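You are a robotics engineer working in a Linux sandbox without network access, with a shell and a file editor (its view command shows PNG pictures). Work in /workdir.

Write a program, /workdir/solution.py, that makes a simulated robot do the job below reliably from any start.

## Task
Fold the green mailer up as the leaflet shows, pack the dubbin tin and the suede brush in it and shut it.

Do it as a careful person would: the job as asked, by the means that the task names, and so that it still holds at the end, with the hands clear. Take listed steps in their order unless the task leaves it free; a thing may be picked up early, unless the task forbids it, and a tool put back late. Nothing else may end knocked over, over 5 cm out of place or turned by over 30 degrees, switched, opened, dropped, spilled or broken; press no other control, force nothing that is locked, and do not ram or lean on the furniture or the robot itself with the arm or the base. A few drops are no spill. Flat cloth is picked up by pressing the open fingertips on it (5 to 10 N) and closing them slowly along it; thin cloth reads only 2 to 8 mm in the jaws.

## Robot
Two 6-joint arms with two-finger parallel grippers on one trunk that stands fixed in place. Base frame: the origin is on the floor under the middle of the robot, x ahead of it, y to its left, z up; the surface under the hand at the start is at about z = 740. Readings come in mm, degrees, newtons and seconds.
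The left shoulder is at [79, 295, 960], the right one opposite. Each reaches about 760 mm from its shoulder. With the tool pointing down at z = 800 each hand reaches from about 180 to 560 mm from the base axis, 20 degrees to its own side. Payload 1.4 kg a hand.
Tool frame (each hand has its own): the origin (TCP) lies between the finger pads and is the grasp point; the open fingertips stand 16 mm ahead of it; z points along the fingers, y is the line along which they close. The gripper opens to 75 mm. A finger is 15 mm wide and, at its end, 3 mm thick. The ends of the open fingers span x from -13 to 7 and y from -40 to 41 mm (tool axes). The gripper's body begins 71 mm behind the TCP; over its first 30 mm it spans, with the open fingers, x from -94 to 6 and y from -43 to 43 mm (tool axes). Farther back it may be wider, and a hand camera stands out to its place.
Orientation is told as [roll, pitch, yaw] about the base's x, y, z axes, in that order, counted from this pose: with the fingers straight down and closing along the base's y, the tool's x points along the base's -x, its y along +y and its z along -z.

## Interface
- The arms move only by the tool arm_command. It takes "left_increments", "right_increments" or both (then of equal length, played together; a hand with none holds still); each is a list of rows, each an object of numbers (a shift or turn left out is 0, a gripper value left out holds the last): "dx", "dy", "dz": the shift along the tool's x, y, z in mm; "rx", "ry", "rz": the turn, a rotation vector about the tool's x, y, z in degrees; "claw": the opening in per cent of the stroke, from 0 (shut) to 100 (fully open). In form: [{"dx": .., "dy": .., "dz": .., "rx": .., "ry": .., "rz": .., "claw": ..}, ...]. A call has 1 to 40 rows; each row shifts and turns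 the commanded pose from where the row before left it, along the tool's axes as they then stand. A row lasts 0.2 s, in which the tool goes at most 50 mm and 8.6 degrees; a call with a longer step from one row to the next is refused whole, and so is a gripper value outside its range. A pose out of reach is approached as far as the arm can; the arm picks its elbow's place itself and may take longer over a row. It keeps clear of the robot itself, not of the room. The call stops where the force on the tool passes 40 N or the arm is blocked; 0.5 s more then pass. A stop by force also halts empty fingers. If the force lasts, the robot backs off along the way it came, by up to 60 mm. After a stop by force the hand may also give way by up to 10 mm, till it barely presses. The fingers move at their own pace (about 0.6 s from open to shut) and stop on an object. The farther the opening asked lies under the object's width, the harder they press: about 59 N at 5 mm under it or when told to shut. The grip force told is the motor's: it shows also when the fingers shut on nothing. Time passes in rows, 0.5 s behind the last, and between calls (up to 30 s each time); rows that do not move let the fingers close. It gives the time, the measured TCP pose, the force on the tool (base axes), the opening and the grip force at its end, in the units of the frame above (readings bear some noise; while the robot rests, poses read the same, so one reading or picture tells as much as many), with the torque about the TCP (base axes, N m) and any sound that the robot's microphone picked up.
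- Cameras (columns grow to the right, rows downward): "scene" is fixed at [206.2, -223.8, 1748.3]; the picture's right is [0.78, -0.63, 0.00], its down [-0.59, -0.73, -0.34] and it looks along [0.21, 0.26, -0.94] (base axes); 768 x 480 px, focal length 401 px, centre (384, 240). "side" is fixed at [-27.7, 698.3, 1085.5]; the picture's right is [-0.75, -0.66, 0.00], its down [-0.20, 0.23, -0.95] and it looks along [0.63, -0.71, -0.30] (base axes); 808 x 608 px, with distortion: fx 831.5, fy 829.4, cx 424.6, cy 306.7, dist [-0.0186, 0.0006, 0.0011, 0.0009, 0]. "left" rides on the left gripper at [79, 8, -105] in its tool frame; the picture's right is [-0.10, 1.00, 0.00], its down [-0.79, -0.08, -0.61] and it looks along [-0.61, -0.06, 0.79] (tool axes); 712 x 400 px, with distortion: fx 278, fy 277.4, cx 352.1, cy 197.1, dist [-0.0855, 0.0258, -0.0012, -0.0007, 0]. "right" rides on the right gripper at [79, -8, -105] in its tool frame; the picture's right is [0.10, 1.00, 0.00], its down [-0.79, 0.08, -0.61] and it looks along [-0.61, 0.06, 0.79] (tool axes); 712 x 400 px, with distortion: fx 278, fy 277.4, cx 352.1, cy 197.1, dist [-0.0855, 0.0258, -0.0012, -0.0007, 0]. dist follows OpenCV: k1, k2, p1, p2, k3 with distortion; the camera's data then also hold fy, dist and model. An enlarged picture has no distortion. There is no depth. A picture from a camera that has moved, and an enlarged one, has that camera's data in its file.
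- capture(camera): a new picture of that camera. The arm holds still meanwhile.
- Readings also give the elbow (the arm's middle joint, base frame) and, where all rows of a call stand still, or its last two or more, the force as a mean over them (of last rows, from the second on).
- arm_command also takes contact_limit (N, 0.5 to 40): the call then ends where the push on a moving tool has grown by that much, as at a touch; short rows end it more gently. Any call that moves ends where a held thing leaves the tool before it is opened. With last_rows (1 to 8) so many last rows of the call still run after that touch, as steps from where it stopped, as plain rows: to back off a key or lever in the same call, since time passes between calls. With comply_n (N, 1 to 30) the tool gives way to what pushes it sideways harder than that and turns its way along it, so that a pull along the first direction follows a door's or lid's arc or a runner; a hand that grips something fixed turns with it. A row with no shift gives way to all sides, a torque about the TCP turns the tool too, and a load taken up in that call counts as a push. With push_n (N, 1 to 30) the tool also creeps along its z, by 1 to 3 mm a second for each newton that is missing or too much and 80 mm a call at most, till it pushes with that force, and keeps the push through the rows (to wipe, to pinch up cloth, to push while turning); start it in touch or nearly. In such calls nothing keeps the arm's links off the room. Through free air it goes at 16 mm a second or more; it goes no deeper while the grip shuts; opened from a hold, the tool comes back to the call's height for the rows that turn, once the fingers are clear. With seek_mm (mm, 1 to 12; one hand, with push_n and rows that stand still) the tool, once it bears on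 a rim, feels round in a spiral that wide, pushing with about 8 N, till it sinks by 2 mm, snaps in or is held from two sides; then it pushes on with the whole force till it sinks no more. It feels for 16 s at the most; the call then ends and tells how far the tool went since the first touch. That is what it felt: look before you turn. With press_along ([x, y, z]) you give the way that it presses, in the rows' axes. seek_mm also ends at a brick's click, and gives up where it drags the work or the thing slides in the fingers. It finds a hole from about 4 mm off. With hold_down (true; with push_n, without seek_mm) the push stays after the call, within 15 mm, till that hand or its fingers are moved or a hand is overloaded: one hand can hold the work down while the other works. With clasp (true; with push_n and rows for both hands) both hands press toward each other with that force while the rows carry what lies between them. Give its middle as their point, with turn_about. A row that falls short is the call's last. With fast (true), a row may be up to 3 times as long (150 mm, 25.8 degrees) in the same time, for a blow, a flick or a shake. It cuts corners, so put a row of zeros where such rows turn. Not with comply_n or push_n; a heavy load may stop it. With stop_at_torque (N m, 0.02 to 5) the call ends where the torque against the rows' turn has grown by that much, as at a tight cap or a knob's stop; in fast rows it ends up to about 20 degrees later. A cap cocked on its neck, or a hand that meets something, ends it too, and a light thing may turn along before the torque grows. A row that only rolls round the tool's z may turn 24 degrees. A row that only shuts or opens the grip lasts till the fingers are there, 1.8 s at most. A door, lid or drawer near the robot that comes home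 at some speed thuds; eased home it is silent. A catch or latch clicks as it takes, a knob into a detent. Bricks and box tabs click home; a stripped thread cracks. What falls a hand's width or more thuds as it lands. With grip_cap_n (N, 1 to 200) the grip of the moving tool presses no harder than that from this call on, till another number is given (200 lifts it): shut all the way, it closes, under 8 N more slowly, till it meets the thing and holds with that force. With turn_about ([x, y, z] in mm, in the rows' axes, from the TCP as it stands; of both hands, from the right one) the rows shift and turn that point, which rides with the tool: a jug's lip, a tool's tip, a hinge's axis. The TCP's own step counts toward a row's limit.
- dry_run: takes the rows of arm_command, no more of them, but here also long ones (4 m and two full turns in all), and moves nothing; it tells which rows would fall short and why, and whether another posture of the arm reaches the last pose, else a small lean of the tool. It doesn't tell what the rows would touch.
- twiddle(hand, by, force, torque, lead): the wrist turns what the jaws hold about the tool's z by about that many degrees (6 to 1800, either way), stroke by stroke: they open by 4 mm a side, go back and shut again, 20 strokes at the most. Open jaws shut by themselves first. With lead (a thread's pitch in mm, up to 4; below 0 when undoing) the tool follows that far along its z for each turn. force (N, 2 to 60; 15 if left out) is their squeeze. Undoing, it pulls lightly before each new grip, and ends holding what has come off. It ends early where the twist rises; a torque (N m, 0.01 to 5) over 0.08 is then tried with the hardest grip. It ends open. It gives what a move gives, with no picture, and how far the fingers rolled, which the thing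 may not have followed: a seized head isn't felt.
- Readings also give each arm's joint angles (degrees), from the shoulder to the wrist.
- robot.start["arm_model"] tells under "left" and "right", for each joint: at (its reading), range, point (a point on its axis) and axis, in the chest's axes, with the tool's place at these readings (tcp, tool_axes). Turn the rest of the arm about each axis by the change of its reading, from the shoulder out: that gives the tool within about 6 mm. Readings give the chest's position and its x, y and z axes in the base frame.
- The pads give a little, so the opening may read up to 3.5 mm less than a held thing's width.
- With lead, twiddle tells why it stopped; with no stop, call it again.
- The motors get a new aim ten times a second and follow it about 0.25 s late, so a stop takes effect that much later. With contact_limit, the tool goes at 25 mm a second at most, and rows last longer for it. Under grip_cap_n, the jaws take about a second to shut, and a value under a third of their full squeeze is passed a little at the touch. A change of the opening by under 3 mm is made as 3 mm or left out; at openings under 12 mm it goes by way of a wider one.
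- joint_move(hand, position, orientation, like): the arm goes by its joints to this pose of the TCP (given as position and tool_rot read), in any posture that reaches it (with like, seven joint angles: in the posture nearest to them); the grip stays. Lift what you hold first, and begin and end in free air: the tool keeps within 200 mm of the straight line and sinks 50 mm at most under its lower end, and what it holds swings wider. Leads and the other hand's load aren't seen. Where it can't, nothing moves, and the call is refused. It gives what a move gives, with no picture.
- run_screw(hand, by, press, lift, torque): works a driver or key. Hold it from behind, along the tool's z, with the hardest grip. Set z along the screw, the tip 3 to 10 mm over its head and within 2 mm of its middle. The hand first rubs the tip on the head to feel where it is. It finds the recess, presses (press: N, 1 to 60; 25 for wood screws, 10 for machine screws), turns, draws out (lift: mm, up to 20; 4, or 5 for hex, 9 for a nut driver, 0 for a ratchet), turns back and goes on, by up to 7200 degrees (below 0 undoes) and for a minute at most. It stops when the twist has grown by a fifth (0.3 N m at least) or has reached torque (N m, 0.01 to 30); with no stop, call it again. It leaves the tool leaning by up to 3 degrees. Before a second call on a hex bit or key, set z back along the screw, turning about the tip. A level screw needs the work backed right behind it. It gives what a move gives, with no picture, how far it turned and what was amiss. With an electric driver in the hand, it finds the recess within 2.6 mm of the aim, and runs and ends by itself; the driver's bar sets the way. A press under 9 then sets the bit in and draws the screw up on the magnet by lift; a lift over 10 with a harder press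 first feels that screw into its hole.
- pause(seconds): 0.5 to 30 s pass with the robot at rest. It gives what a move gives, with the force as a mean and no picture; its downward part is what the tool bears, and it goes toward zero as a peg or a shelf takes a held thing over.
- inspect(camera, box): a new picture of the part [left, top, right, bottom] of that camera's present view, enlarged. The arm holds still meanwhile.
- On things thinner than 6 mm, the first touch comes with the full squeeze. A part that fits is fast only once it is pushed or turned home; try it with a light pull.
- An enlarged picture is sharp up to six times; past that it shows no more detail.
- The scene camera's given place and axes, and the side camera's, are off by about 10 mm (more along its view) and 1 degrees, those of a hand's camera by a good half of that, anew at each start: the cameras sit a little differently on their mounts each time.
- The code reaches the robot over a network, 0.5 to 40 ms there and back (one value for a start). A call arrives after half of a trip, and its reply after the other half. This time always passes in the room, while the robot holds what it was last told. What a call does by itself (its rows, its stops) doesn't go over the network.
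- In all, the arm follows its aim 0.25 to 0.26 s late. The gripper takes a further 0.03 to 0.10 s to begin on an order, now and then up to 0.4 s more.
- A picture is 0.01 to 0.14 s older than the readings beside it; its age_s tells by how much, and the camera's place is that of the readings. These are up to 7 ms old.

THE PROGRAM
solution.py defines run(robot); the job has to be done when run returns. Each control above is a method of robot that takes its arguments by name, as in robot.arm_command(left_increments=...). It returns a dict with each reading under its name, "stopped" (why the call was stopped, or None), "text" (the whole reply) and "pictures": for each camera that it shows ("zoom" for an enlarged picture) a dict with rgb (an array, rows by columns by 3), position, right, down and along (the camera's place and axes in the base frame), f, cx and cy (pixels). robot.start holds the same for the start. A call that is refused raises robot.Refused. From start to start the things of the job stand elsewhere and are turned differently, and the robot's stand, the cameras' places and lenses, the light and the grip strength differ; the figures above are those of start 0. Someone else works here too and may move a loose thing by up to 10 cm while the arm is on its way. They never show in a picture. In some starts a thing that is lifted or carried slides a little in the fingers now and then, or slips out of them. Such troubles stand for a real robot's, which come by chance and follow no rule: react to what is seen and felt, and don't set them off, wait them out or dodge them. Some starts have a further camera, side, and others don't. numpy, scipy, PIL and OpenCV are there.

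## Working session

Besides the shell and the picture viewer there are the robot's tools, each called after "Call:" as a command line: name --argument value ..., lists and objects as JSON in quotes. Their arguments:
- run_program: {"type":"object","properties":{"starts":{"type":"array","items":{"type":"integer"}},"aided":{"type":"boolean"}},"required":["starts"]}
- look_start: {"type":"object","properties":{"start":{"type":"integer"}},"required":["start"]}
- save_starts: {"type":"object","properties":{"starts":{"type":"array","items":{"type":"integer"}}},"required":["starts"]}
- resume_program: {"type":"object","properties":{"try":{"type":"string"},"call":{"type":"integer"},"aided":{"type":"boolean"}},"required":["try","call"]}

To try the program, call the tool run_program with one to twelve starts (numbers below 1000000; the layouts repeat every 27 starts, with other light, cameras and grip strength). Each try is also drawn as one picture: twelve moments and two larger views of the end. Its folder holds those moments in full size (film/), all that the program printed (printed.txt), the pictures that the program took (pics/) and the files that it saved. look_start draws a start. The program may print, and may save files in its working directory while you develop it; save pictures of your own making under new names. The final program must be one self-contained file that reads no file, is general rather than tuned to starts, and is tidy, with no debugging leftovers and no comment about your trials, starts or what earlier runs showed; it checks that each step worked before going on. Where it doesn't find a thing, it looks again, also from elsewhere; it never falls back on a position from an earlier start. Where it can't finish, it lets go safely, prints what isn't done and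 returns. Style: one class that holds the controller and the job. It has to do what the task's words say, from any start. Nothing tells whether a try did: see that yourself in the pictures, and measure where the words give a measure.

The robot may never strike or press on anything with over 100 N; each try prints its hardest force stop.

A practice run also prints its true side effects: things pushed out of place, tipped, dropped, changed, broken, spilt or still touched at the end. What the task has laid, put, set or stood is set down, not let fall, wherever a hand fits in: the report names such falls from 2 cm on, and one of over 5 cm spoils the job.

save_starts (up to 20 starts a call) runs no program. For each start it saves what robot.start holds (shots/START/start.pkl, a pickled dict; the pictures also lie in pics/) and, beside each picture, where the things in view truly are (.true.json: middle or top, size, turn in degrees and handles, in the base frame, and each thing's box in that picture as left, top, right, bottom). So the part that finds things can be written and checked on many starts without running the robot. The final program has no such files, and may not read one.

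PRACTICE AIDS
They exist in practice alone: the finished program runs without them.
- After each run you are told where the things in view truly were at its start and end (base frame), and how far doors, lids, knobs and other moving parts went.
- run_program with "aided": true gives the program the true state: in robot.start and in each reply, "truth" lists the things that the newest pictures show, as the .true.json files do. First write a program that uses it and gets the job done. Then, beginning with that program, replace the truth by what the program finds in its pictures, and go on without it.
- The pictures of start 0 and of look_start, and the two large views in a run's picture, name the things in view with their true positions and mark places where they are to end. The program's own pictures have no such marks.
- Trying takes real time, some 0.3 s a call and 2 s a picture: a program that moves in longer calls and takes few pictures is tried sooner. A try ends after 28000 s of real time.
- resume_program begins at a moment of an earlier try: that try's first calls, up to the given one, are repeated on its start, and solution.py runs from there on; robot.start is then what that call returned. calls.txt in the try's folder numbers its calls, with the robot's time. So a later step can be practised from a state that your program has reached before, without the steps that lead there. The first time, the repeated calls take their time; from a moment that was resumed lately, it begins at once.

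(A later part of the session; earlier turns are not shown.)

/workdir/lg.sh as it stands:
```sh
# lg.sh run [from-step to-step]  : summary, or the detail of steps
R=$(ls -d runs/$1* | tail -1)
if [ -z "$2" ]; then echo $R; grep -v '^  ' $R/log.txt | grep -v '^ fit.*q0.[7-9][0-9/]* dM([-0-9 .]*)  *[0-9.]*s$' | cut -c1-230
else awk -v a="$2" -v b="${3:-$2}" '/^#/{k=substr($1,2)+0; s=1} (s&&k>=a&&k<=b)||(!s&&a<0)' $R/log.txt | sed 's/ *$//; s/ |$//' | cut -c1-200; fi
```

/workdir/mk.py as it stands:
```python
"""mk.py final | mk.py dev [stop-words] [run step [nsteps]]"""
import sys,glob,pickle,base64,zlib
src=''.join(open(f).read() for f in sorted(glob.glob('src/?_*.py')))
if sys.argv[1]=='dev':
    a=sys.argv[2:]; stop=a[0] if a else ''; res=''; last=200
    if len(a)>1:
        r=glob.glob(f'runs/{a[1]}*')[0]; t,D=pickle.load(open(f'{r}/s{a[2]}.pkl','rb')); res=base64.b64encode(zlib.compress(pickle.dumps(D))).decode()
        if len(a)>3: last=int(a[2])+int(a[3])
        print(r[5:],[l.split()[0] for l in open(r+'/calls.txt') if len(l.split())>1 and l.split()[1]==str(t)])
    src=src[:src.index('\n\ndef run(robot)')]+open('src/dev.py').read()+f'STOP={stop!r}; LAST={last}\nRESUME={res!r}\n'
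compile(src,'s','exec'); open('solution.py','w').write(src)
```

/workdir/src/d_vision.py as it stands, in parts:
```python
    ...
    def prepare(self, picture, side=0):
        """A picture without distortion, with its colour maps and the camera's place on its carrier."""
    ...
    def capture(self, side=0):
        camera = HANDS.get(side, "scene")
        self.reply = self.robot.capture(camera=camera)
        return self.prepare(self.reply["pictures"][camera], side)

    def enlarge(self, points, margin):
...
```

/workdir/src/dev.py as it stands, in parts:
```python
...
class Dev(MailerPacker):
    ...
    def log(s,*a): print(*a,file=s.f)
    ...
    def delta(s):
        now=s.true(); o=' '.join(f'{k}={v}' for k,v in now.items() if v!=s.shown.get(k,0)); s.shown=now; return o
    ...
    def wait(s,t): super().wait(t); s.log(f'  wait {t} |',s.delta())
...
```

```bash
cd /workdir && cat src/g_fold.py src/h_job.py src/dev.py; cat runs/067_start1/calls.txt
```

```text
    # ------------------------------------------------------------ the front and back walls

    def lift_tuck(self, side):
        """Hold the front wall down and raise the tuck flap's edge by friction, till the lid's crease takes a set."""
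        self.use_frame(self.state, side)
        self.fly(-side, [(0, -110, 160), (0, -72, 70)], lean(-90, 12, 0), 0)
        self.glance(-side)
        rotation = lean(90, 8, 0)
        self.use_finger(side, rotation, 75, (0, 1, 0))
        self.fly(side, [(0, 256, 160), (0, 256, 60)], rotation, 75)
        self.glance(side)
        z = self.touch(side, 0, 257)
        self.pin(-side, 0, -72, 24)
        self.disturb("lid", "tuck")
        self.move(side, [(0, 256, z - 1), (0, 218, z - 1.5)], [rotation, lean(90, 12, 0)], step=5)
        bends = ((4, 4, 4, 1), (0, 8, 9, 2), (0, 12, 15, 4), (0, 14, 21, 5), (0, 14, 27, 5), (0, 14, 32, 5))
        self.move(side, [tuck_edge(0, *bend[1:]) + (0, -30, z + 1.5) for bend in bends], step=14)
        self.move(side, [tuck_edge(0, 8, 32, 3) + (0, -5, 0), tuck_edge(0, 3, 28, 2) + (0, 25, 0), (0, 300, 80)])
        self.expect({"lid": 20})
        self.lift(-side, UP * 70)

    def break_creases(self, side):
        """Take the tuck flap and bend the blank at the front wall's crease, then at the back wall's."""
        def bend(front, back, lid, tuck):
            rotation = turn([front + back + lid + tuck - 90, 0, 0]) @ turn([0, 25, 0]) @ lean(0, 0, 0)
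            return tuck_edge(front, back, lid, tuck, 24) + (20, 0, 0), rotation

        def follow(*bends):
            self.move(side, *zip(*(bend(*angles) for angles in bends)), step=15)
            self.check_grip(side, 1, 7)

        self.use_frame(self.state, side)
        self.fly(-side, [(0, -110, 160), (0, -72, 70)], lean(-90, 12, 0), 0)
        self.glance(-side)
        self.pin(-side, 0, -72, 24)
        back, lid = self.angle("back"), self.angle("lid")
        spot, rotation = bend(0, back, lid, 0)[0] + UP * 5, bend(0, back, lid, max(0, 30 - lid - back))[1]
        self.point[side] = -TIP
        self.fly(side, [spot + (0, 70, 130), spot - rotation[:, 2] * 70], rotation, 50)
        self.glance(side)
        self.disturb("front", "back", "lid", "tuck")
        self.move(side, spot, rotation, step=15)
        self.grip(side, 20, 1, 7)
        follow(*((front, 5, 30, -0.3 * front) for front in (15, 30, 45, 55)))
        self.wait(3)
        follow((35, 0, 30, -7), (22, 0, 30, -4))
        self.lift(-side, (0, -15, 60))
        follow((10, 0, 30, -2), (-2, 0, 30, 0))
        self.fly(-side, (0, 5, 60), lean(-90, 25, 0))
        self.pin(-side, 0, 5, 22)
        follow(*((0, back, 32 - 0.05 * back, -0.3 * back) for back in (15, 30, 50, 70, 85, 95)))
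        follow((0, 50, 20, 0))
        self.jaws(side, 50)
        self.shift(side, -60 * self.attitude(side)[:, 2])
        self.expect({"front": 20, "back": 42, "lid": 22, "tuck": 0})
        self.lift(-side, (0, -30, 80))

    def sweep_wall(self, side, out, x, start, floor, force):
        """Get under the front (out -1) or the back wall, roll it well past upright and hold it there."""
        arc = (*start, (50, 35, 48), (70, 36, 45), (90, 37, 42), (110, 38, 38), (130, 39, 33), (150, 40, 28),
               (165, 41, 28))
        hinge = np.array([x, 53.5 * out, floor + CARD / 2])
        self.move(side, [hinge + radius * upright(angle) * (1, out, 1) for angle, radius, _ in arc],
                  [lean(90 * out, tilt, 0) for *_, tilt in arc], step=10)
        self.shift(side, UP * 0, rest=7, push_n=force)
        self.wait(8)
        self.move(side, self.aim(side) + np.array([(0, 20, 20), (0, 70, 28), (0, 110, 50)]) * (1, out, 1))
        self.command[side] = self.reading(side)

    def raise_front(self, side):
        """The hand on the lid's side holds the base while the other folds the front wall."""
        self.use_frame(self.state, side)
        self.fly(-side, [(25, -130, 160), (25, -120, 70)], lean(-90, 50, 0), 0)
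        self.glance(-side)
        floor = self.touch(-side, 25, -117)
        self.fly(side, [(0, 90, 230), (0, 20, 120), (0, 20, 80)], lean(90, 25, 0), 0)
        self.glance(side)
        self.pin(side, 0, 20, 16)
        self.disturb("front", "front ear", side=1)
        self.disturb("back", "lid", "front ear", side=-1)
        self.sweep_wall(-side, -1, 25, ((0, 55, 50), (0, 42, 50), (15, 39, 50), (30, 36, 50)), floor,
                        7 + 5 * self.tries[self.goal])
        self.expect({"front": 85})
        self.lift(side, (0, 10, 120))

    def raise_back(self, side):
        """The hand on the front wall's side holds the base while the other gets under the lid and folds the back."""
        self.use_frame(self.state, side)
        self.fly(-side, [(0, -60, 170), (0, -18, 80)], lean(-90, 20, 0), 0)
        self.glance(-side)
        self.pin(-side, 0, -18, 16)
        self.fly(side, [(0, 250, 190), (0, 230, 110), (0, 180, 45)], lean(90, 55, 0), 0)
        self.glance(side)
        self.disturb("front", "back", "lid", "tuck", "back ear", side=1)
        self.disturb("back ear", side=-1)
        self.sweep_wall(side, 1, 0, ((12, 70, 55), (22, 42, 55), (40, 36, 52)), 0, 12 + 4 * self.tries[self.goal])
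        self.move(side, (0, 200, 70), lean(90, 45, 0))
        self.expect({"back": 82, "lid": 0})
        self.lift(-side, (0, -20, 100))

    # ------------------------------------------------------------ the ears and the side walls

    def hold_base(self, side):
        """With the other hand, hold the base down in the half that is away from this hand's work."""
        self.use_frame(self.state, -side)
        x = 35 if self.angle("outer", -side) > 60 else 42
        self.fly(-side, [(160, -20, 190), (x + 25, 0, 110)], lean(-10, 26, 0), 0)
        self.glance(-side)
        self.move(-side, (x + 8, 0, 60))
        self.pin(-side, x, 0, 20)
        self.use_frame(self.state, side)

    def free_base(self, side):
        self.lift(-side, (-10, 0, 100))
        self.move(-side, (-190, -20, 160))

    def fold_ears(self, side):
        """Sweep those of this side's ears that stand out round into the box, past square."""
        self.hold_base(side)
        self.disturb("front ear", "back ear", "front", "back", "lid", side=side)
        self.fly(side, [(190, -60, 170), (170, -50, 90)], lean(-15, 40, -105), 0)
        self.glance(side)
        if self.angle("front ear", side) < 78:
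            self.fly(side, [(150, -92, 60), (118, -92, 17)], lean(-15, 58, -105))
            self.move(side, [(116, -48, 16), (104, -30, 17), (84, -27, 20), (54, -36, 21)], step=10)
            self.wait(6)
            self.move(side, [(90, -25, 19), (135, -15, 25)], step=20)
            self.expect({"front ear": 90}, side)
        if self.angle("back ear", side) < 78:
            self.fly(side, [(165, 0, 25), (170, 100, 20), (116, 96, 17)], lean(-32, 58, -122))
            self.move(side, [(114, 52, 16), (104, 32, 17), (84, 28, 20), (55, 35, 21)], step=10)
            self.wait(6)
            self.move(side, [(90, 25, 19), (135, 10, 30)], step=20)
            self.expect({"back ear": 90}, side)
        self.move(side, (180, 0, 70))
        self.free_base(side)

    def curl_flap(self, side):
        """Raise the side flap's edge by friction and roll it inward, so that the wall's top takes a set."""
        self.hold_base(side)
        rotation = wall_hand(8)
        self.use_finger(side, rotation, 75, (1, 0, 0))
        self.fly(side, [(205, 0, 170), (205, 0, 50)], rotation, 75)
        self.glance(side)
        z = self.touch(side, 199, 0)
        self.disturb("outer", "top", "inner", side=side)
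        self.move(side, [(198, 0, z - 1), (175, 0, z - 1)], [rotation, wall_hand(12)], step=5)
        path = ((174, 12), (169, 25), (160, 36), (148, 42), (132, 42), (122, 38), (108, 33))
        self.move(side, [(x, 0, z + height) for x, height in path], step=6)
        self.wait(3)
        self.move(side, [(180, 0, 45), (205, 0, 50), (215, 0, 90)])
        self.expect({"outer": 2, "top": 62, "inner": 8}, side)
        self.free_base(side)

    def raise_side(self, side):
        """Take the inner wall, and by it bend the outer wall up."""
        def spot(outer, inner, along=20):
            return (88.2, 0, 2) + (49.1 * heading(outer) + along * heading(inner))[[0, 2, 1]]

        self.hold_base(side)
        outer = self.angle("outer", side)
        inner = outer + self.angle("top", side) + self.angle("inner", side)
        self.fly(side, [(190, -10, 170), spot(outer, inner, 75)], wall_hand(90 - np.clip(inner, 50, 90)), 44)
        self.glance(side)
        self.disturb("outer", "top", "inner", side=side)
        self.move(side, spot(outer, inner), step=15)
        self.grip(side, 10, 1, 9)
        bends = ((15, 78), (30, 82), (45, 86), (60, 90), (76, 94))
        self.move(side, [spot(*bend) for bend in bends], [wall_hand(90 - bend[1]) for bend in bends], step=8)
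        self.wait(5)
        self.jaws(side, 30)
        self.move(side, [spot(70, 94, 45), spot(60, 90, 70), (180, 0, 110)], wall_hand(0))
        self.expect({"outer": 42, "top": 45, "inner": 8}, side)
        self.free_base(side)

    def square_walls(self, side):
        """Push the front and back walls upright, so that their ears clear the side walls' tops."""
        self.hold_base(side)
        self.disturb("front", "back", "lid")
        self.fly(side, [(190, -60, 170), (170, -70, 110)], lean(-15, 40, -105), 0)
        self.glance(side)
        if self.angle("back") < 85:
            self.fly(side, [(200, 0, 110), (190, 95, 60), (130, 95, 30), (68, 85, 28)], lean(0, 58, -90))
            self.move(side, (68, 52, 28), step=6)
            self.wait(2)
            self.move(side, (68, 80, 28), step=3)
            self.move(side, [(130, 95, 30), (190, 95, 60), (200, 0, 110), (150, -95, 90)], step=38)
        if self.angle("front") < 85:
            self.fly(side, [(80, -90, 50), (55, -85, 30)], lean(-60, 45, -120))
            self.move(side, (55, -52, 30), step=6)
            self.wait(2)
            self.move(side, (55, -80, 30), step=3)
            self.move(side, [(80, -90, 100), (180, -20, 130)])
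        self.free_base(side)

    def roll_wall(self, side):
        """Stand the outer wall up and bring the inner one down in the open fingers, then seat its tabs."""
        def press(x, z, outward, opening):
            self.use_finger(side, wall_hand(outward), opening, (1, 0, 0))
            self.move(side, (x, 0, z), wall_hand(outward), opening, step=8)

        self.hold_base(side)
        self.clicks[side] = 0
        self.fly(side, [(190, -10, 170), (150, -10, 120)], wall_hand(10), 48)
        self.glance(side)
        self.disturb("outer", "top", "inner", "front", "back", "lid", side=side)
        if self.wall_down(side):
            self.fly(side, (85, 0, 85), wall_hand(0), 34)
        else:
            self.use_finger(side, wall_hand(38), 48, (1, 0, 0))
            self.fly(side, [(195, 0, 90), (195, 0, 60), (185, 0, 38)], wall_hand(38))
            for pose in ((118, 38, 38, 48), (87, 38, 38, 48), (94, 31, 22, 44), (96, 26, 9, 40), (96, 16, 2, 36)):
                press(*pose)
        press(95, 9, 0, 34)
        self.point[side] = np.zeros(3)
        self.move(side, (85, 0, 12), opening=0, rest=6, grip_cap_n=45)
        self.holding[side] = 26
        self.move(side, (85, 0, 16), step=2)
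        self.jaws(side, 16)
        self.move(side, (85, 0, 26), step=4)
        self.grip(side, 18)
        for _ in range(7):
            if self.clicks[side] < 2:
                self.shift(side, -UP * 4)
        self.jaws(side, 26)
        self.move(side, [(85, 0, 90), (190, -20, 140)])
        self.expect({"outer": 90, "top": 80, "inner": 99}, side)
        self.free_base(side)

    def wall_down(self, side):
        return self.angle("outer", side) > 78 and self.angle("top", side) + self.angle("inner", side) > 160

    # ------------------------------------------------------------ the lid

    def fold_wing(self, side):
        """While the other hand holds the lid, sweep a wing round and pinch it flat onto the lid."""
        def beside_lid(x, y):
            return np.array([x, lid + y, 112])

        self.use_frame(self.state, side)
        self.fly(side, [(200, -40, 190), (190, -30, 130)], lean(-20, 30, -20), 44)
        self.glance(side)
        self.grip_lid(-side, 82)
        self.shift(-side, self.give(-side, -5 * UP), step=3)
        lid, rotation = 53.5 + 0.71 * (self.tip(-side)[1] - 53.5), lean(-5, 68, -5)
        self.disturb("wing", side=side)
        self.use_finger(side, rotation, 44, (0, 1, 0))
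        self.fly(side, [beside_lid(190, 18) + UP * 18, beside_lid(140, 18)], rotation)
        self.steer(side, beside_lid(104, 16), tries=3)
        self.steer(side, [beside_lid(103, -10), beside_lid(94, -22), beside_lid(78, -27)], beside=-side)
        self.wait(2)
        self.move(side, beside_lid(125, -20))
        self.point[side] = np.zeros(3)
        self.move(side, beside_lid(125, 2))
        self.steer(side, [beside_lid(116, 2), beside_lid(66, 2)], beside=-side)
        self.shift(side, (-8, 0, 0), opening=26, step=3)
        self.grip(side, 12)
        self.wait(6)
        self.jaws(side, 40)
        self.move(side, [beside_lid(130, 0), (200, 0, 130)], step=20)
        self.drop_lid(-side)
        self.expect({"wing": 100}, side)

    def back_box(self):
        """Set the left hand's fingertips behind the box, which would slide away from the right hand."""
        self.use_frame(self.state)
        self.fly(-1, [(-40, 190, 170), (-20, 150, 90)], lean(95, 45, 185), 0)
        self.glance(-1)
        self.fly(-1, [(0, 120, 55), (0, 85, 36)], lean(95, 60, 185))
        self.move(-1, (0, 56, 36), step=8)

    def bend_tuck(self):
        """Take the tuck flap and turn it forward about its crease."""
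        self.back_box()
        ajar, tuck = self.ajar(), self.angle("tuck")
        tilt = max(10, 90 - ajar + tuck)
        self.fly(1, [(0, -140, 230), on_tuck(ajar, tuck, 62)], tuck_hand(tilt), 50)
        self.glance(1)
        self.disturb("lid", "tuck")
        self.move(1, on_tuck(ajar, tuck, 13), tuck_hand(tilt), step=10)
        self.steer(1, on_tuck(ajar, tuck, 13), tolerance=2, tries=3)
        self.grip(1, 40, 1.5, 8)
        for bend in (30, 55, 80, 94):
            if bend > tuck:
                lid = ajar + (92 - ajar) * bend / 94
                self.move(1, on_tuck(lid, bend, 13), tuck_hand(90 - lid + bend), step=10)
        self.wait(6)
        self.move(1, on_tuck(88, 62, 13), tuck_hand(64))
        self.jaws(1, 30)
        self.shift(1, -55 * self.attitude(1)[:, 2])
        self.expect({"tuck": 54})
        self.shift(-1, (0, 100, 40))

    def close_lid(self):
        """Cradle the tuck flap in the open fingers, and lead it down inside the front wall."""
        def rotation(ajar, tuck):
            return tuck_hand(np.clip(tuck - ajar + 25, 14, 55))

        self.back_box()
        ajar, tuck = self.ajar(), self.angle("tuck")
        self.use_finger(1, tuck_hand(30), 30, (0, -1, 0))
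        self.fly(1, [(0, -140, 230), on_tuck(ajar, tuck, 60, 40)], rotation(ajar, tuck), 30)
        self.glance(1)
        self.disturb("lid", "tuck", "left wing", "right wing")
        self.fly(1, on_tuck(ajar, tuck, 26, 25), rotation(ajar, tuck))
        self.steer(1, on_tuck(ajar, tuck, 26, 12), tolerance=2, tries=3)
        path = [(lid, max(bend, tuck + 3)) for lid, bend in (
            (82, tuck + 3), (70, tuck + 4), (57, tuck + 6), (50, 72), (45, 88), (41, 104), (36, 117), (28, 123),
            (20, 120), (15, 114)) if lid < ajar]
        self.steer(1, [on_tuck(*bends, 28, 2) for bends in path], [rotation(*bends) for bends in path], beside=-1)
        self.move(1, self.aim(1) + np.array([(0, -14, 2), (0, -24, 70)]), opening=36, step=10)
        self.expect({"lid": 72, "tuck": 100, "left wing": 95, "right wing": 95})
        self.shift(-1, (0, 100, 40))

    def press_lid(self):
        """Press the lid home near its front edge."""
        self.use_frame(self.state)
        self.fly(1, [(0, -80, 170), (0, -36, 110)], tuck_hand(12), 0)
        self.disturb("lid")
        self.move(1, (0, -36, 42), step=5, contact_limit=12)
        self.shift(1, -UP * 4, step=2)
        self.wait(8)
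        self.move(1, (0, -38, 130), step=10)
        self.expect({"lid": 180 - self.angle("back"), "tuck": 90})

    # ------------------------------------------------------------ the job

    def place_blank(self):
        """The next move that brings the flat blank to where its lid points at one hand, if any is needed."""
        angle = wrap(self.berth[2] - self.state[2])
        if abs(angle) > 14:
            astray = self.hub - self.in_room(BLANK_CENTRE)[:2]
            push = self.plan_push(angle)
            if push and np.linalg.norm(astray) < 110 or np.linalg.norm(astray) < 20:
                if push is None:
                    raise LookupError("there is no room to turn the blank")
                return f"turn the blank by {abs(angle) // 30 * 30:.0f} degrees or more", self.turn_blank, *push
            return "slide the blank to where it can be turned", self.drag_blank, self.state[:2] + astray
        if not self.at(self.berth, 30, 14):
            return "slide the blank between the hands", self.drag_blank, self.berth
        return None

    def next_wall_step(self):
        """The next step toward standing front and back walls, if any is needed."""
        front, back, lid = map(self.angle, ("front", "back", "lid"))
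        if front < 8 and back < 20 and lid < 12:
            return self.place_blank() or ("lift the tuck flap", self.lift_tuck, self.lead)
        if not self.at(self.berth, 70, 180):
            return "slide the blank back between the hands", self.drag_blank, self.berth
        if front < 7 or back < 20:
            return "break the walls' creases", self.break_creases, self.lead
        if front < (82 if self.tries["raise the front wall"] < 3 else 70):
            return "raise the front wall", self.raise_front, self.lead
        if back < (80 if self.tries["raise the back wall"] < 3 else 70):
            return "raise the back wall", self.raise_back, self.lead
        return None

    def next_side_step(self):
        """The next step toward finished side walls, if any is needed."""
        for side, word in HANDS.items():
            if self.angle("outer", side) < 20 and min(self.angle(f"{end} ear", side) for end in ("front", "back")) < 70:
                return f"fold the {word} ears in", self.fold_ears, side
        for side, word in HANDS.items():
            if self.angle("outer", side) < 25:
                if self.angle("top", side) + self.angle("inner", side) < 45:
                    return f"curl the {word} flap", self.curl_flap, side
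                return f"raise the {word} wall", self.raise_side, side
            if not self.wall_down(side) or self.clicks[side] < 2 and self.tries[f"roll the {word} wall in"] < 3:
                squarings = self.tries[f"square the walls for the {word} side"]
                if min(self.angle("front"), self.angle("back")) < 83 and squarings <= self.tries[
                        f"roll the {word} wall in"]:
                    return f"square the walls for the {word} side", self.square_walls, side
                return f"roll the {word} wall in", self.roll_wall, side
        return None

    def next_lid_step(self):
        """The next step toward a shut lid, if any is needed."""
        if self.ajar() < 35:
            if self.ajar() > 3 or not self.tries["press the lid home"]:
                return "press the lid home", self.press_lid
            return None
        for side, word in HANDS.items():
            if self.angle("wing", side) < 88:
                if not self.at((*self.desk, -90), 45, 12):
                    return "turn the box to face the robot", self.swing_box, (*self.desk, -90)
                return f"fold the {word} wing", self.fold_wing, side
        if not self.at((self.desk[0] + 15, 0, 0), 45, 12):
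            return "turn the box sideways", self.swing_box, (self.desk[0] + 15, 0, 0)
        if self.angle("tuck") < 42:
            return "bend the tuck flap", self.bend_tuck
        return "close the lid", self.close_lid

    def next_step(self):
        """What is to be done next: its description, its method and the method's arguments."""
        if all(map(self.packed, THINGS)):
            return self.next_lid_step()
        for name in THINGS:
            if not self.wall_down(-1) and self.parking(name)[1] > 18 and self.tries[f"set the {name} aside"] < 3:
                return f"set the {name} aside", self.park, name
        if not self.tries["turn the box to face the robot"] and (step := self.next_wall_step()):
            return step
        if not self.at((*self.desk, -90), 45, 12):
            return "turn the box to face the robot", self.swing_box, (*self.desk, -90)
        name = "tin" if self.packed("brush") else "brush"
        return self.next_side_step() or (f"pack the {name}", self.pack, name)

    def attempt(self, step, *arguments):
        """Run a step, and look at what came of it."""
        try:
            step(*arguments)
        except (RuntimeError, self.robot.Refused) as trouble:
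            print(f"{self.goal}: {trouble}")
            self.command = {side: self.reading(side) for side in HANDS}
        self.survey()
        if step in (self.park, self.pack):
            self.spot(*arguments)

    def run(self):
        self.goal = "find the mailer, the tin and the brush"
        try:
            self.get_bearings()
            while step := self.next_step():
                self.goal = step[0]
                self.tries[self.goal] += 1
                if self.tries[self.goal] > TRIES:
                    raise LookupError(f"{TRIES} tries were not enough")
                self.attempt(*step[1:])
            print("The mailer is folded, packed and shut.")
        except (LookupError, RuntimeError, self.robot.Refused) as trouble:
            print(f"Not done: could not {self.goal} ({trouble}); the steps after that are left undone.")
            for side in list(self.busy):
                with suppress(RuntimeError, self.robot.Refused):
                    self.retire(side)


def run(robot):
    MailerPacker(robot).run()


import pickle, time, traceback, base64, zlib, sys
np.set_printoptions(precision=1, suppress=True, linewidth=200)
TN={'front':'front wall','back':'back wall','lid':'lid','tuck':'tuck flap'}
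for w in ('left','right'): TN.update({f'{w} front ear':f'{w} front ear',f'{w} back ear':f'{w} back ear',f'{w} outer':f'{w} outer wall',f'{w} top':f'{w} wall top',f'{w} inner':f'{w} inner wall',f'{w} wing':f'{w} lid wing'})
SH={n:{'front':'F','back':'B','lid':'lid','tuck':'tk'}.get(n) or ''.join(w[0] for w in n.split()) for n in CREASES}
class Spy:
    def __init__(s,r): s.r=r; s.start=r.start; s.Refused=r.Refused; s.n=0; s.d=None
    def __getattr__(s,k):
        def f(**kw):
            o=getattr(s.r,k)(**kw); s.n+=1; s.d.note(o); return o
        return f
class Dev(MailerPacker):
    def __init__(s,robot):
        s.f=open('log.txt','w',buffering=1); s.T={}; s.shown={}; s.t=0; s.k=0; s.nv=0; s.goal=''
        spy=Spy(robot); spy.d=s; super().__init__(spy); s.note(robot.start)
    def log(s,*a): print(*a,file=s.f)
    def note(s,r):
        s.t=r.get('t',s.t); s.T.update({t['name']:t for t in r.get('truth',[])})
    def true(s):
        o={SH[k]:round(s.T['green mailer '+n]['now']) for k,n in TN.items() if 'green mailer '+n in s.T}; m=s.T.get('green mailer')
        if m: o['M']='%d,%d,%d'%(*m['centre'][:2],m['yaw'])+(',t%d'%m['tilt'] if m['tilt'] else '')
        return o
    def delta(s):
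        now=s.true(); o=' '.join(f'{k}={v}' for k,v in now.items() if v!=s.shown.get(k,0)); s.shown=now; return o
    def line(s,side,tag):
        fr=sys._getframe(2); names=[]
        while fr and fr.f_code.co_name not in('attempt','run'): names.append(fr.f_code.co_name); fr=fr.f_back
        names=[n for n in names[::-1][1:] if n not in('move','shift')]
        f=lambda v:' '.join('%.0f'%(x+0) for x in np.round(v)+0.); a=s.tip(side)
        F=s.basis.T@np.array(s.reply[HANDS[side]+'_contact_force']); r=s.reply
        s.log(f"  [{s.t:.0f}] {HANDS[side][0]} {'.'.join(names)[:14]}{tag} ({f(a)}) e({f(s.aim(side)-a)}) F({f(F)}) o{s.opening(side):.0f} |",s.delta(),(r.get('stopped') or '')[:40],r.get('heard') or '',*['SHORT '+str(r[k])[:90] for k in r if 'out of reach' in k])
    def send(s,side,rows,**o):
        try: return super().send(side,rows,**o)
        finally: s.line(side,'')
    def wait(s,t): super().wait(t); s.log(f'  wait {t} |',s.delta())
    def overlay(s,v,tag):
        im=v['colour'].astype(np.uint8).copy(); i,px,w=s.green_edges(v,s.state); ok=s.edge_profiles(v,px,w,np.arange(-1.5,1.6)).max(1,initial=0)>.35
        for q,k in zip(px,ok): cv2.circle(im,tuple(map(int,q*8)),10,(255,255,0) if k else (255,0,0),-1,cv2.LINE_AA,3)
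        cv2.putText(im,f'{s.nv} {tag}',(5,20),0,.6,(255,255,255),2); cv2.imwrite(f'o{s.nv}.jpg',im[...,::-1])
    def prepare(s,p,side=0):
        v=super().prepare(p,side); v['raw']=p; return v
    def fit_mailer(s,v,unsure=(),search=None):
        s.nv+=1; before=(s.state.copy(),s.spread.copy()); t=time.process_time(); side=v['side']
        tip0=side and s.tip(side); q=super().fit_mailer(v,unsure,search)
        raw={k:a for k,a in v['raw'].items() if k!='rgb'}; raw['png']=cv2.imencode('.png',np.ascontiguousarray(v['raw']['rgb']))[1]
        pickle.dump(dict(raw=raw,side=side,reply={k:a for k,a in s.reply.items() if k not in('pictures','truth')},mount=s.mount,before=before,unsure=set(unsure),search=search,T=s.T,after=s.state),open(f'f{s.nv}.pkl','wb'))
        s.overlay(v,f"{HANDS.get(side,'scene')} {q or 0:.2f} {s.goal}"); T=s.true(); m=s.T.get('green mailer'); e=''
        if m: e='dM(%.0f %.0f %.1f)'%(*(s.state[:2]-m['centre'][:2]),wrap(s.state[2]-m['yaw']))
        bad=' '.join(f'{SH[n]}:{s.state[k]:.0f}/{T[SH[n]]}' for n,k in CREASES.items() if SH[n] in T and abs(s.state[k]-T[SH[n]])>(3 if n in LONG_ARMED else 7))
        s.log(f"{'  ' if side else ' '}fit{s.nv} {HANDS.get(side,'scene')} q{q or 0:.2f}/{s.agreement(v,s.state)[1]} {e}",s.state[ERRORS[side]] if side else '',bad and 'OFF '+bad,'%.1fs'%(time.process_time()-t))
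        return q
    def find_thing(s,v,name,c,reach,floor=0):
        o=super().find_thing(v,name,c,reach,floor); t=s.T.get({'tin':'dubbin tin','brush':'suede brush'}[name])
        s.log(f"  find {name} {HANDS.get(v['side'],'scene')} c{o[0]:.2f} {o[1]}",*(['true',t['centre'],t['yaw'],t['tilt']] if t else [])); return o
    def inside(s):
        m=s.T.get('green mailer'); o=''
        for n in ('dubbin tin','suede brush'):
            if m and n in s.T:
                p=spin(-m['yaw'])@(np.array(s.T[n]['centre'])-[*m['centre'][:2],740])
                if abs(p[0])<100 and abs(p[1])<70: o+=' %s(%.0f %.0f %.0f %s)'%(n.split()[1],*p,'%.0f'%wrap(s.T[n]['yaw']-m['yaw']-90,180) if 'brush' in n else '')
        return o
    KEEP=('command','mount','busy','holding','clicks','state','spread','unsure','wood','things','tries','edge','end','room','hub','desk','lead','berth','point','goal','k','nv')
    def get_bearings(s):
        if RESUME:
            D=pickle.loads(zlib.decompress(base64.b64decode(RESUME))); p=D.pop('scene'); p['rgb']=np.zeros(p.pop('shape'),np.uint8); s.__dict__.update(D); s.arms=D['arms']; s.room=s.room.astype(np.float32); s.scene=s.prepare(p); s.reply=s.robot.start; return
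        super().get_bearings(); cv2.imwrite('room.png',np.dstack([np.minimum(s.room*3,255),s.bare*90,s.bare*90])[::-1,::-1].astype(np.uint8))
        s.log('BEARINGS edge',s.edge,'end',s.end,'hub',s.hub,'desk',s.desk,'berth',s.berth,'mount',*s.mount.values(),'err',s.state[19:31])
    def next_step(s):
        D={k:getattr(s,k) for k in s.KEEP if hasattr(s,k)}; D['arms']=s.arms; D['room']=np.minimum(s.room,255).astype(np.uint8); p=s.scene['raw']; D['scene']={**{k:a for k,a in p.items() if k!='rgb'},'shape':p['rgb'].shape}
        pickle.dump((s.t,D),open(f's{s.k}.pkl','wb'))
        st=super().next_step(); s.log(f"#{s.k} t{s.t:.1f} [{' '.join(f'{k}={v}' for k,v in s.true().items() if v not in (0,1,-1))}]{s.inside()} ->",st and st[0]); s.k+=1
        if st and STOP and any(w in st[0] for w in STOP.split('|')) or s.k>LAST: raise SystemExit
        return st
def run(robot):
    if RESUME: robot.start.setdefault('arm_model',None); robot.start.setdefault('chest position',[0,0,960])
    d=Dev(robot); t=time.time(); import builtins
    globals()['print']=lambda *a,file=None:builtins.print(*([] if file else ['!!']),*a,file=d.f)
    try: d.run()
    except SystemExit: pass
    except Exception: d.log('!! EXC',traceback.format_exc()[-900:])
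    d.log('END t%.0f calls %d wall %.0f'%(d.t,d.robot.n,time.time()-t))
1 0.9 s arm_command
2 1.7 s joint_move
3 2.4 s arm_command
4 3.4 s joint_move
5 3.4 s capture
6 4.0 s inspect
7 7.5 s arm_command
8 7.6 s capture
```

```bash
cd /workdir && cat > solution.py <<'E'
def run(robot):
    r=robot.arm_command(right_increments=[{'dx':5.}]); print(sorted(r))
    r=robot.capture(camera='right'); print(sorted(r)); print(r['text']); print({k:v for k,v in r['pictures']['right'].items() if k!='rgb'})
    r=robot.pause(seconds=.5); print(sorted(r))
    r=robot.inspect(camera='scene',box=[100,100,300,300]); print(sorted(r)); print(r['text'])
    r=robot.joint_move(hand='right',position=[310,-400,970],orientation=[0,0,0]); print(sorted(r))
E
grep -n "capture" lib1.py | head
```

```text
111:        r=s.r.capture(camera=cam) if box is None else s.r.inspect(camera=cam,box=[int(b) for b in box])
```

Call:
run_program --starts '[1]' --aided true

```text
start 1: the program ran to its end; ended at 3 s after 5 calls; force stops 0; side effects: none; picture: runs/068_start1/film.png
truly, at the start (base frame, mm): green mailer middle [440.0, 87.0, 741.0], turned -177.0 degrees; dubbin tin middle [496.0, 318.0, 750.0], turned -97.0 degrees; green mailer inside top [440.0, 83.0, 743.0], turned -177.0 degrees; suede brush middle [582.0, -161.0, 752.0], turned -90.0 degrees; boot stud middle [458.0, -550.0, 870.0], turned -90.0 degrees; scrap tray middle [410.0, -415.0, 752.0], turned -90.0 degrees; worn stud middle [502.0, -550.0, 866.0], turned -90.0 degrees; green mailer tuck flap middle [453.0, -140.0, 741.0], turned to -0.0 degrees (shut 90.0, open 0.0); green mailer right lid wing middle [355.0, -74.0, 741.0], turned to 0.0 degrees (shut 90.0, open 0.0); green mailer right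 front ear middle [328.0, 157.0, 741.0], turned to -0.0 degrees (shut 90.0, open 0.0); green mailer lid middle [449.0, -67.0, 741.0], turned to -0.0 degrees (shut 90.0, open 0.0)
truly, at the end (base frame, mm): green mailer middle [440.0, 87.0, 741.0], turned -177.0 degrees; dubbin tin middle [496.0, 318.0, 750.0], turned -97.0 degrees; green mailer inside top [440.0, 83.0, 743.0], turned -177.0 degrees; suede brush middle [582.0, -161.0, 752.0], turned -90.0 degrees; boot stud middle [458.0, -550.0, 870.0], turned -90.0 degrees; scrap tray middle [410.0, -415.0, 752.0], turned -90.0 degrees; worn stud middle [502.0, -550.0, 866.0], turned -90.0 degrees; green mailer tuck flap middle [453.0, -140.0, 741.0], turned to -0.0 degrees (shut 90.0, open 0.0); green mailer right lid wing middle [355.0, -74.0, 741.0], turned to 0.0 degrees (shut 90.0, open 0.0); green mailer lid middle [449.0, -67.0, 741.0], turned to -0.0 degrees (shut 90.0, open 0.0); green mailer right front ear middle [328.0, 157.0, 741.0], turned to -0.0 degrees (shut 90.0, open 0.0)
truly, parts that move: green mailer tuck flap turns from 90 (shut) to 0 (open) degrees: -0 at the start, -0 to -0 on the way, -0 at the end; green mailer right lid wing turns from 90 (shut) to 0 (open) degrees: 0 at the start, 0 to 0 on the way, 0 at the end; green mailer right front ear turns from 90 (shut) to 0 (open) degrees: -0 at the start, -0 to -0 on the way, -0 at the end; green mailer lid turns from 90 (shut) to 0 (open) degrees: -0 at the start, -0 to -0 on the way, -0 at the end
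['chest axes', 'chest position', 'left_contact_force', 'left_elbow', 'left_grip_force', 'left_joint angles', 'left_opening', 'left_position', 'left_tool_rot', 'left_wrist_torque', 'pictures', "right joints allow a turn about the tool's z of", 'right_contact_force', 'right_elbow', 'right_grip_force', 'right_joint angles', 'right_opening', 'right_position', 'right_tool_rot', 'right_wrist_torque', 'stopped', 't', 'text', 'truth']
['pictures', 'stopped', 'taken', 'text', 'truth']
taken
{'position': array([ 203.2, -431.7, 1059. ]), 'right': array([-0.0835,  0.9965, -0.0022]), 'down': array([0.7953, 0.0679, 0.6023]), 'along': array([ 0.6005,  0.0486, -0.7982]), 'f': 278.0, 'cx': 352.1, 'cy': 197.1, 'fy': 277.4, 'dist': array([-0.0855,  0.0258, -0.0012, -0.0007,  0.    ]), 'model': 'radial', 'age_s': 0.034}
['chest axes', 'chest position', 'left_contact_force', 'left_elbow', 'left_grip_force', 'left_joint angles', 'left_mean force', 'left_opening', 'left_position', 'left_tool_rot', 'left_wrist_torque', 'pictures', 'right_contact_force', 'right_elbow', 'right_grip_force', 'right_joint angles', 'right_mean force', 'right_opening', 'right_position', 'right_tool_rot', 'right_wrist_torque', 'stopped', 't', 'text', 'truth']
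['2.40 times; it has an f, cx and cy of its own', 'pictures', 'stopped', 'text', 'truth']
2.40 times; it has an f, cx and cy of its own
['chest axes', 'chest position', 'left_contact_force', 'left_elbow', 'left_grip_force', 'left_joint angles', 'left_opening', 'left_position', 'left_tool_rot', 'left_wrist_torque', 'pictures', 'right_contact_force', 'right_elbow', 'right_grip_force', 'right_joint angles', 'right_opening', 'right_position', 'right_tool_rot', 'right_wrist_torque', 'stopped', 't', 'text', 'truth']
```

```bash
cd /workdir && python3 - <<'E'
import re
p='src/d_vision.py'; s=open(p).read()
s=s.replace('''        self.reply = self.robot.capture(camera=camera)
        return self.prepare(self.reply["pictures"][camera], side)
''','''        if side:
            self.wait(0.5)
        return self.prepare(self.robot.capture(camera=camera)["pictures"][camera], side)
''')
open(p,'w').write(s)
p='src/dev.py'; s=open(p).read()
s=s.replace("def wait(s,t): super().wait(t); s.log(f'  wait {t} |',s.delta())","def wait(s,t):\n        super().wait(t)\n        if t>.5: s.log(f'  wait {t} |',s.delta())")
open(p,'w').write(s)
E
cat > rep.py <<'E'
"""helper: rep(file, old, new)"""
import glob
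def rep(old,new,n=1):
    hits=[p for p in glob.glob('/workdir/src/*.py') if old in open(p).read()]
    assert len(hits)==1,(hits,old)
    s=open(hits[0]).read(); assert s.count(old)==n,(s.count(old),old)
    open(hits[0],'w').write(s.replace(old,new))
E
python3 mk.py dev 'ears'
```

```text
(no output)
```

Call:
run_program --starts '[1]' --aided true

```text
start 1: the program ran to its end; ended at 344 s after 210 calls; force stops 0; side effects: none; picture: runs/069_start1/film.png
truly, at the start (base frame, mm): green mailer middle [440.0, 87.0, 741.0], turned -177.0 degrees; dubbin tin middle [496.0, 318.0, 750.0], turned -97.0 degrees; green mailer inside top [440.0, 83.0, 743.0], turned -177.0 degrees; suede brush middle [582.0, -161.0, 752.0], turned -90.0 degrees; boot stud middle [458.0, -550.0, 870.0], turned -90.0 degrees; scrap tray middle [410.0, -415.0, 752.0], turned -90.0 degrees; worn stud middle [502.0, -550.0, 866.0], turned -90.0 degrees; green mailer tuck flap middle [453.0, -140.0, 741.0], turned to -0.0 degrees (shut 90.0, open 0.0); green mailer right lid wing middle [355.0, -74.0, 741.0], turned to 0.0 degrees (shut 90.0, open 0.0); green mailer right front ear middle [328.0, 157.0, 741.0], turned to -0.0 degrees (shut 90.0, open 0.0); green mailer lid middle [449.0, -67.0, 741.0], turned to -0.0 degrees (shut 90.0, open 0.0)
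truly, at the end (base frame, mm): green mailer middle [428.0, 64.0, 741.0], turned -173.0 degrees; dubbin tin middle [496.0, 318.0, 750.0], turned -97.0 degrees; green mailer inside top [428.0, 60.0, 743.0], turned -173.0 degrees; suede brush middle [543.0, -193.0, 757.0], turned -86.0 degrees; boot stud middle [458.0, -550.0, 870.0], turned -90.0 degrees; scrap tray middle [410.0, -415.0, 752.0], turned -90.0 degrees; worn stud middle [502.0, -550.0, 866.0], turned -90.0 degrees; green mailer tuck flap middle [448.0, -92.0, 876.0], turned to -5.0 degrees (shut 90.0, open 0.0); green mailer right front ear middle [311.0, 125.0, 750.0], turned to 0.0 degrees (shut 90.0, open 0.0); green mailer front wall middle [418.0, 140.0, 750.0], turned to 20.8 degrees (shut 90.0, open 0.0); green mailer right lid wing middle [349.0, -68.0, 815.0], turned to 0.0 degrees (shut 90.0, open 0.0); green mailer left front ear middle [526.0, 152.0, 750.0], turned to 0.4 degrees (shut 90.0, open 0.0); green mailer lid middle [443.0, -55.0, 813.0], turned to 27.3 degrees (shut 90.0, open 0.0); green mailer right outer wall middle [316.0, 50.0, 742.0], turned to 0.7 degrees (shut 90.0, open 0.0); green mailer right wall top middle [288.0, 46.0, 742.0], turned to -0.0 degrees (shut 90.0, open 0.0); green mailer right inner wall middle [261.0, 43.0, 743.0], turned to -0.0 degrees (shut 90.0, open 0.0)
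truly, parts that move: green mailer tuck flap turns from 90 (shut) to 0 (open) degrees: -0 at the start, -22.5 to 14.4 on the way, -5 at the end; green mailer right lid wing turns from 90 (shut) to 0 (open) degrees: 0 at the start, 0 to 0 on the way, 0 at the end; green mailer right front ear turns from 90 (shut) to 0 (open) degrees: -0 at the start, -0.3 to -0 on the way, 0 at the end; green mailer lid turns from 90 (shut) to 0 (open) degrees: -0 at the start, -0 to 42.8 on the way, 27.3 at the end; green mailer front wall turns from 90 (shut) to 0 (open) degrees: 0 at the start, 0 to 50.9 on the way, 20.8 at the end; green mailer right outer wall turns from 90 (shut) to 0 (open) degrees: -0 at the start, -0 to 3.4 on the way, 0.7 at the end; green mailer right wall top turns from 90 (shut) to 0 (open) degrees: 0 at the start, 0 to 0 on the way, -0 at the end; green mailer right inner wall turns from 90 (shut) to 0 (open) degrees: 0 at the start, 0 to 0 on the way, -0 at the end
```

```bash
cd /workdir && sh lg.sh 069; sh lg.sh 069 -1 -1
```

```text
runs/069_start1
BEARINGS edge 244.0 end 428.0 hub [420.  32.] desk [420.  32.] berth [420.  41. 180.] mount [ 5.1 -0.  -0.1] [ 0.2 -4.9  2.4] err [ 0.8  0.2 -3.1  0.3  1.4  2.  -0.4 -1.8  2.6  0.4  0.8  2.3]
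#0 t24.0 [M=440,87,-177] -> set the brush aside
!! set the brush aside: there is nothing under the fingertip
#1 t40.5 [M=440,87,-177] -> set the brush aside
!! set the brush aside: the right hand fell short
 fit7 scene q0.84/400 dM(-1 1 0.5)  OFF F:-3/0 0.5s
#2 t65.9 [M=440,87,-177] -> set the brush aside
!! set the brush aside: the right hand fell short
 fit8 scene q0.84/404 dM(-1 1 0.5)  OFF F:-4/0 0.4s
#3 t74.1 [M=440,87,-177] -> slide the blank between the hands
#4 t96.6 [M=431,49,-173] -> lift the tuck flap
#5 t131.9 [lid=13 M=432,50,-173] -> lift the tuck flap
#6 t173.3 [lid=14 M=432,52,-174] -> break the walls' creases
 fit19 scene q0.77/308 dM(-1 2 0.2)  OFF lid:31/27 1.3s
#7 t239.7 [F=21 B=33 lid=27 tk=-5 M=428,64,-173] -> raise the front wall
!! raise the front wall: the right hand fell short
 fit21 scene q0.77/315 dM(-1 2 0.2)  OFF lid:31/27 0.4s
#8 t261.0 [F=21 B=33 lid=27 tk=-5 M=428,64,-173] -> raise the front wall
!! raise the front wall: the right hand fell short
 fit23 scene q0.77/315 dM(-1 2 0.2)  OFF lid:31/27 0.4s
#9 t283.5 [F=21 B=33 lid=27 tk=-5 M=428,64,-173] -> raise the front wall
!! raise the front wall: the right hand fell short
 fit25 scene q0.78/320 dM(-1 2 0.2)  OFF lid:31/27 0.4s
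#10 t303.4 [F=21 B=33 lid=27 tk=-5 M=428,64,-173] -> raise the front wall
!! raise the front wall: the right hand fell short
 fit27 scene q0.78/321 dM(-1 2 0.1)  OFF lid:31/27 0.3s
#11 t324.4 [F=21 B=33 lid=27 tk=-5 M=428,64,-173] -> raise the front wall
!! raise the front wall: the right hand fell short
 fit29 scene q0.78/321 dM(-1 2 0.1)  OFF lid:31/27 0.3s
#12 t344.0 [F=21 B=33 lid=27 tk=-5 M=428,64,-173] -> raise the front wall
!! Not done: could not raise the front wall (5 tries were not enough); the steps after that are left undone.
END t344 calls 210 wall 304
  [1] r get_bearings.j (285 -426 196) e(0 0 0) F(-1 0 0) o75 | M=440,87,-177
  [2] l get_bearings.j (231 496 234) e(0 0 0) F(0 0 0) o75
 fit1 scene q0.96/457 dM(-4 26 0.9)   0.5s
 fit2 scene q0.85/400 dM(-2 24 1.0)   0.4s
  [8] r get_bearings.f (393 -9 148) e(-2 -1 2) F(-3 -3 -1) o75
  fit3 right q0.75/216 dM(-0 1 0.5) [ 0.8  0.1 -3.   0.7  1.8  1.8]  0.3s
  [10] r get_bearings.r (392 -7 180) e(0 0 0) F(-3 -3 -1) o75 |    SHORT row 3 (row 3: joint 4 at its end (1 is at the shoulder); short by 20.0 mm and 0.0 degrees)
  [13] r get_bearings.r (307 -400 220) e(3 0 -5) F(-2 1 -1) o75
  [17] l get_bearings.f (393 104 151) e(-1 2 -1) F(-2 1 -1) o75
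  fit4 left q0.81/204 dM(-0 0 0.6) [-0.3 -1.8  2.6  0.5  0.8  2.4]  0.3s
  [20] l get_bearings.r (395 103 220) e(-4 4 -1) F(-2 1 -1) o75
  [22] l get_bearings.r (306 401 222) e(4 -1 -7) F(1 0 2) o75
 fit5 scene q0.84/400 dM(-0 1 0.6)   0.4s
  find tin scene c1.58 [497. 319.   0.] true [496.0, 318.0, 750.0] -97.0 0
  find tin scene c1.36 [497. 318.   0.] true [496.0, 318.0, 750.0] -97.0 0
  find brush scene c1.46 [ 585. -160.   90.] true [582.0, -161.0, 752.0] -90.0 0
  find brush scene c1.45 [ 584. -160.   90.] true [582.0, -161.0, 752.0] -90.0 0
BEARINGS edge 244.0 end 428.0 hub [420.  32.] desk [420.  32.] berth [420.  41. 180.] mount [ 5.1 -0.  -0.1] [ 0.2 -4.9  2.4] err [ 0.8  0.2 -3.1  0.3  1.4  2.  -0.4 -1.8  2.6  0.4  0.8  2.3]
```

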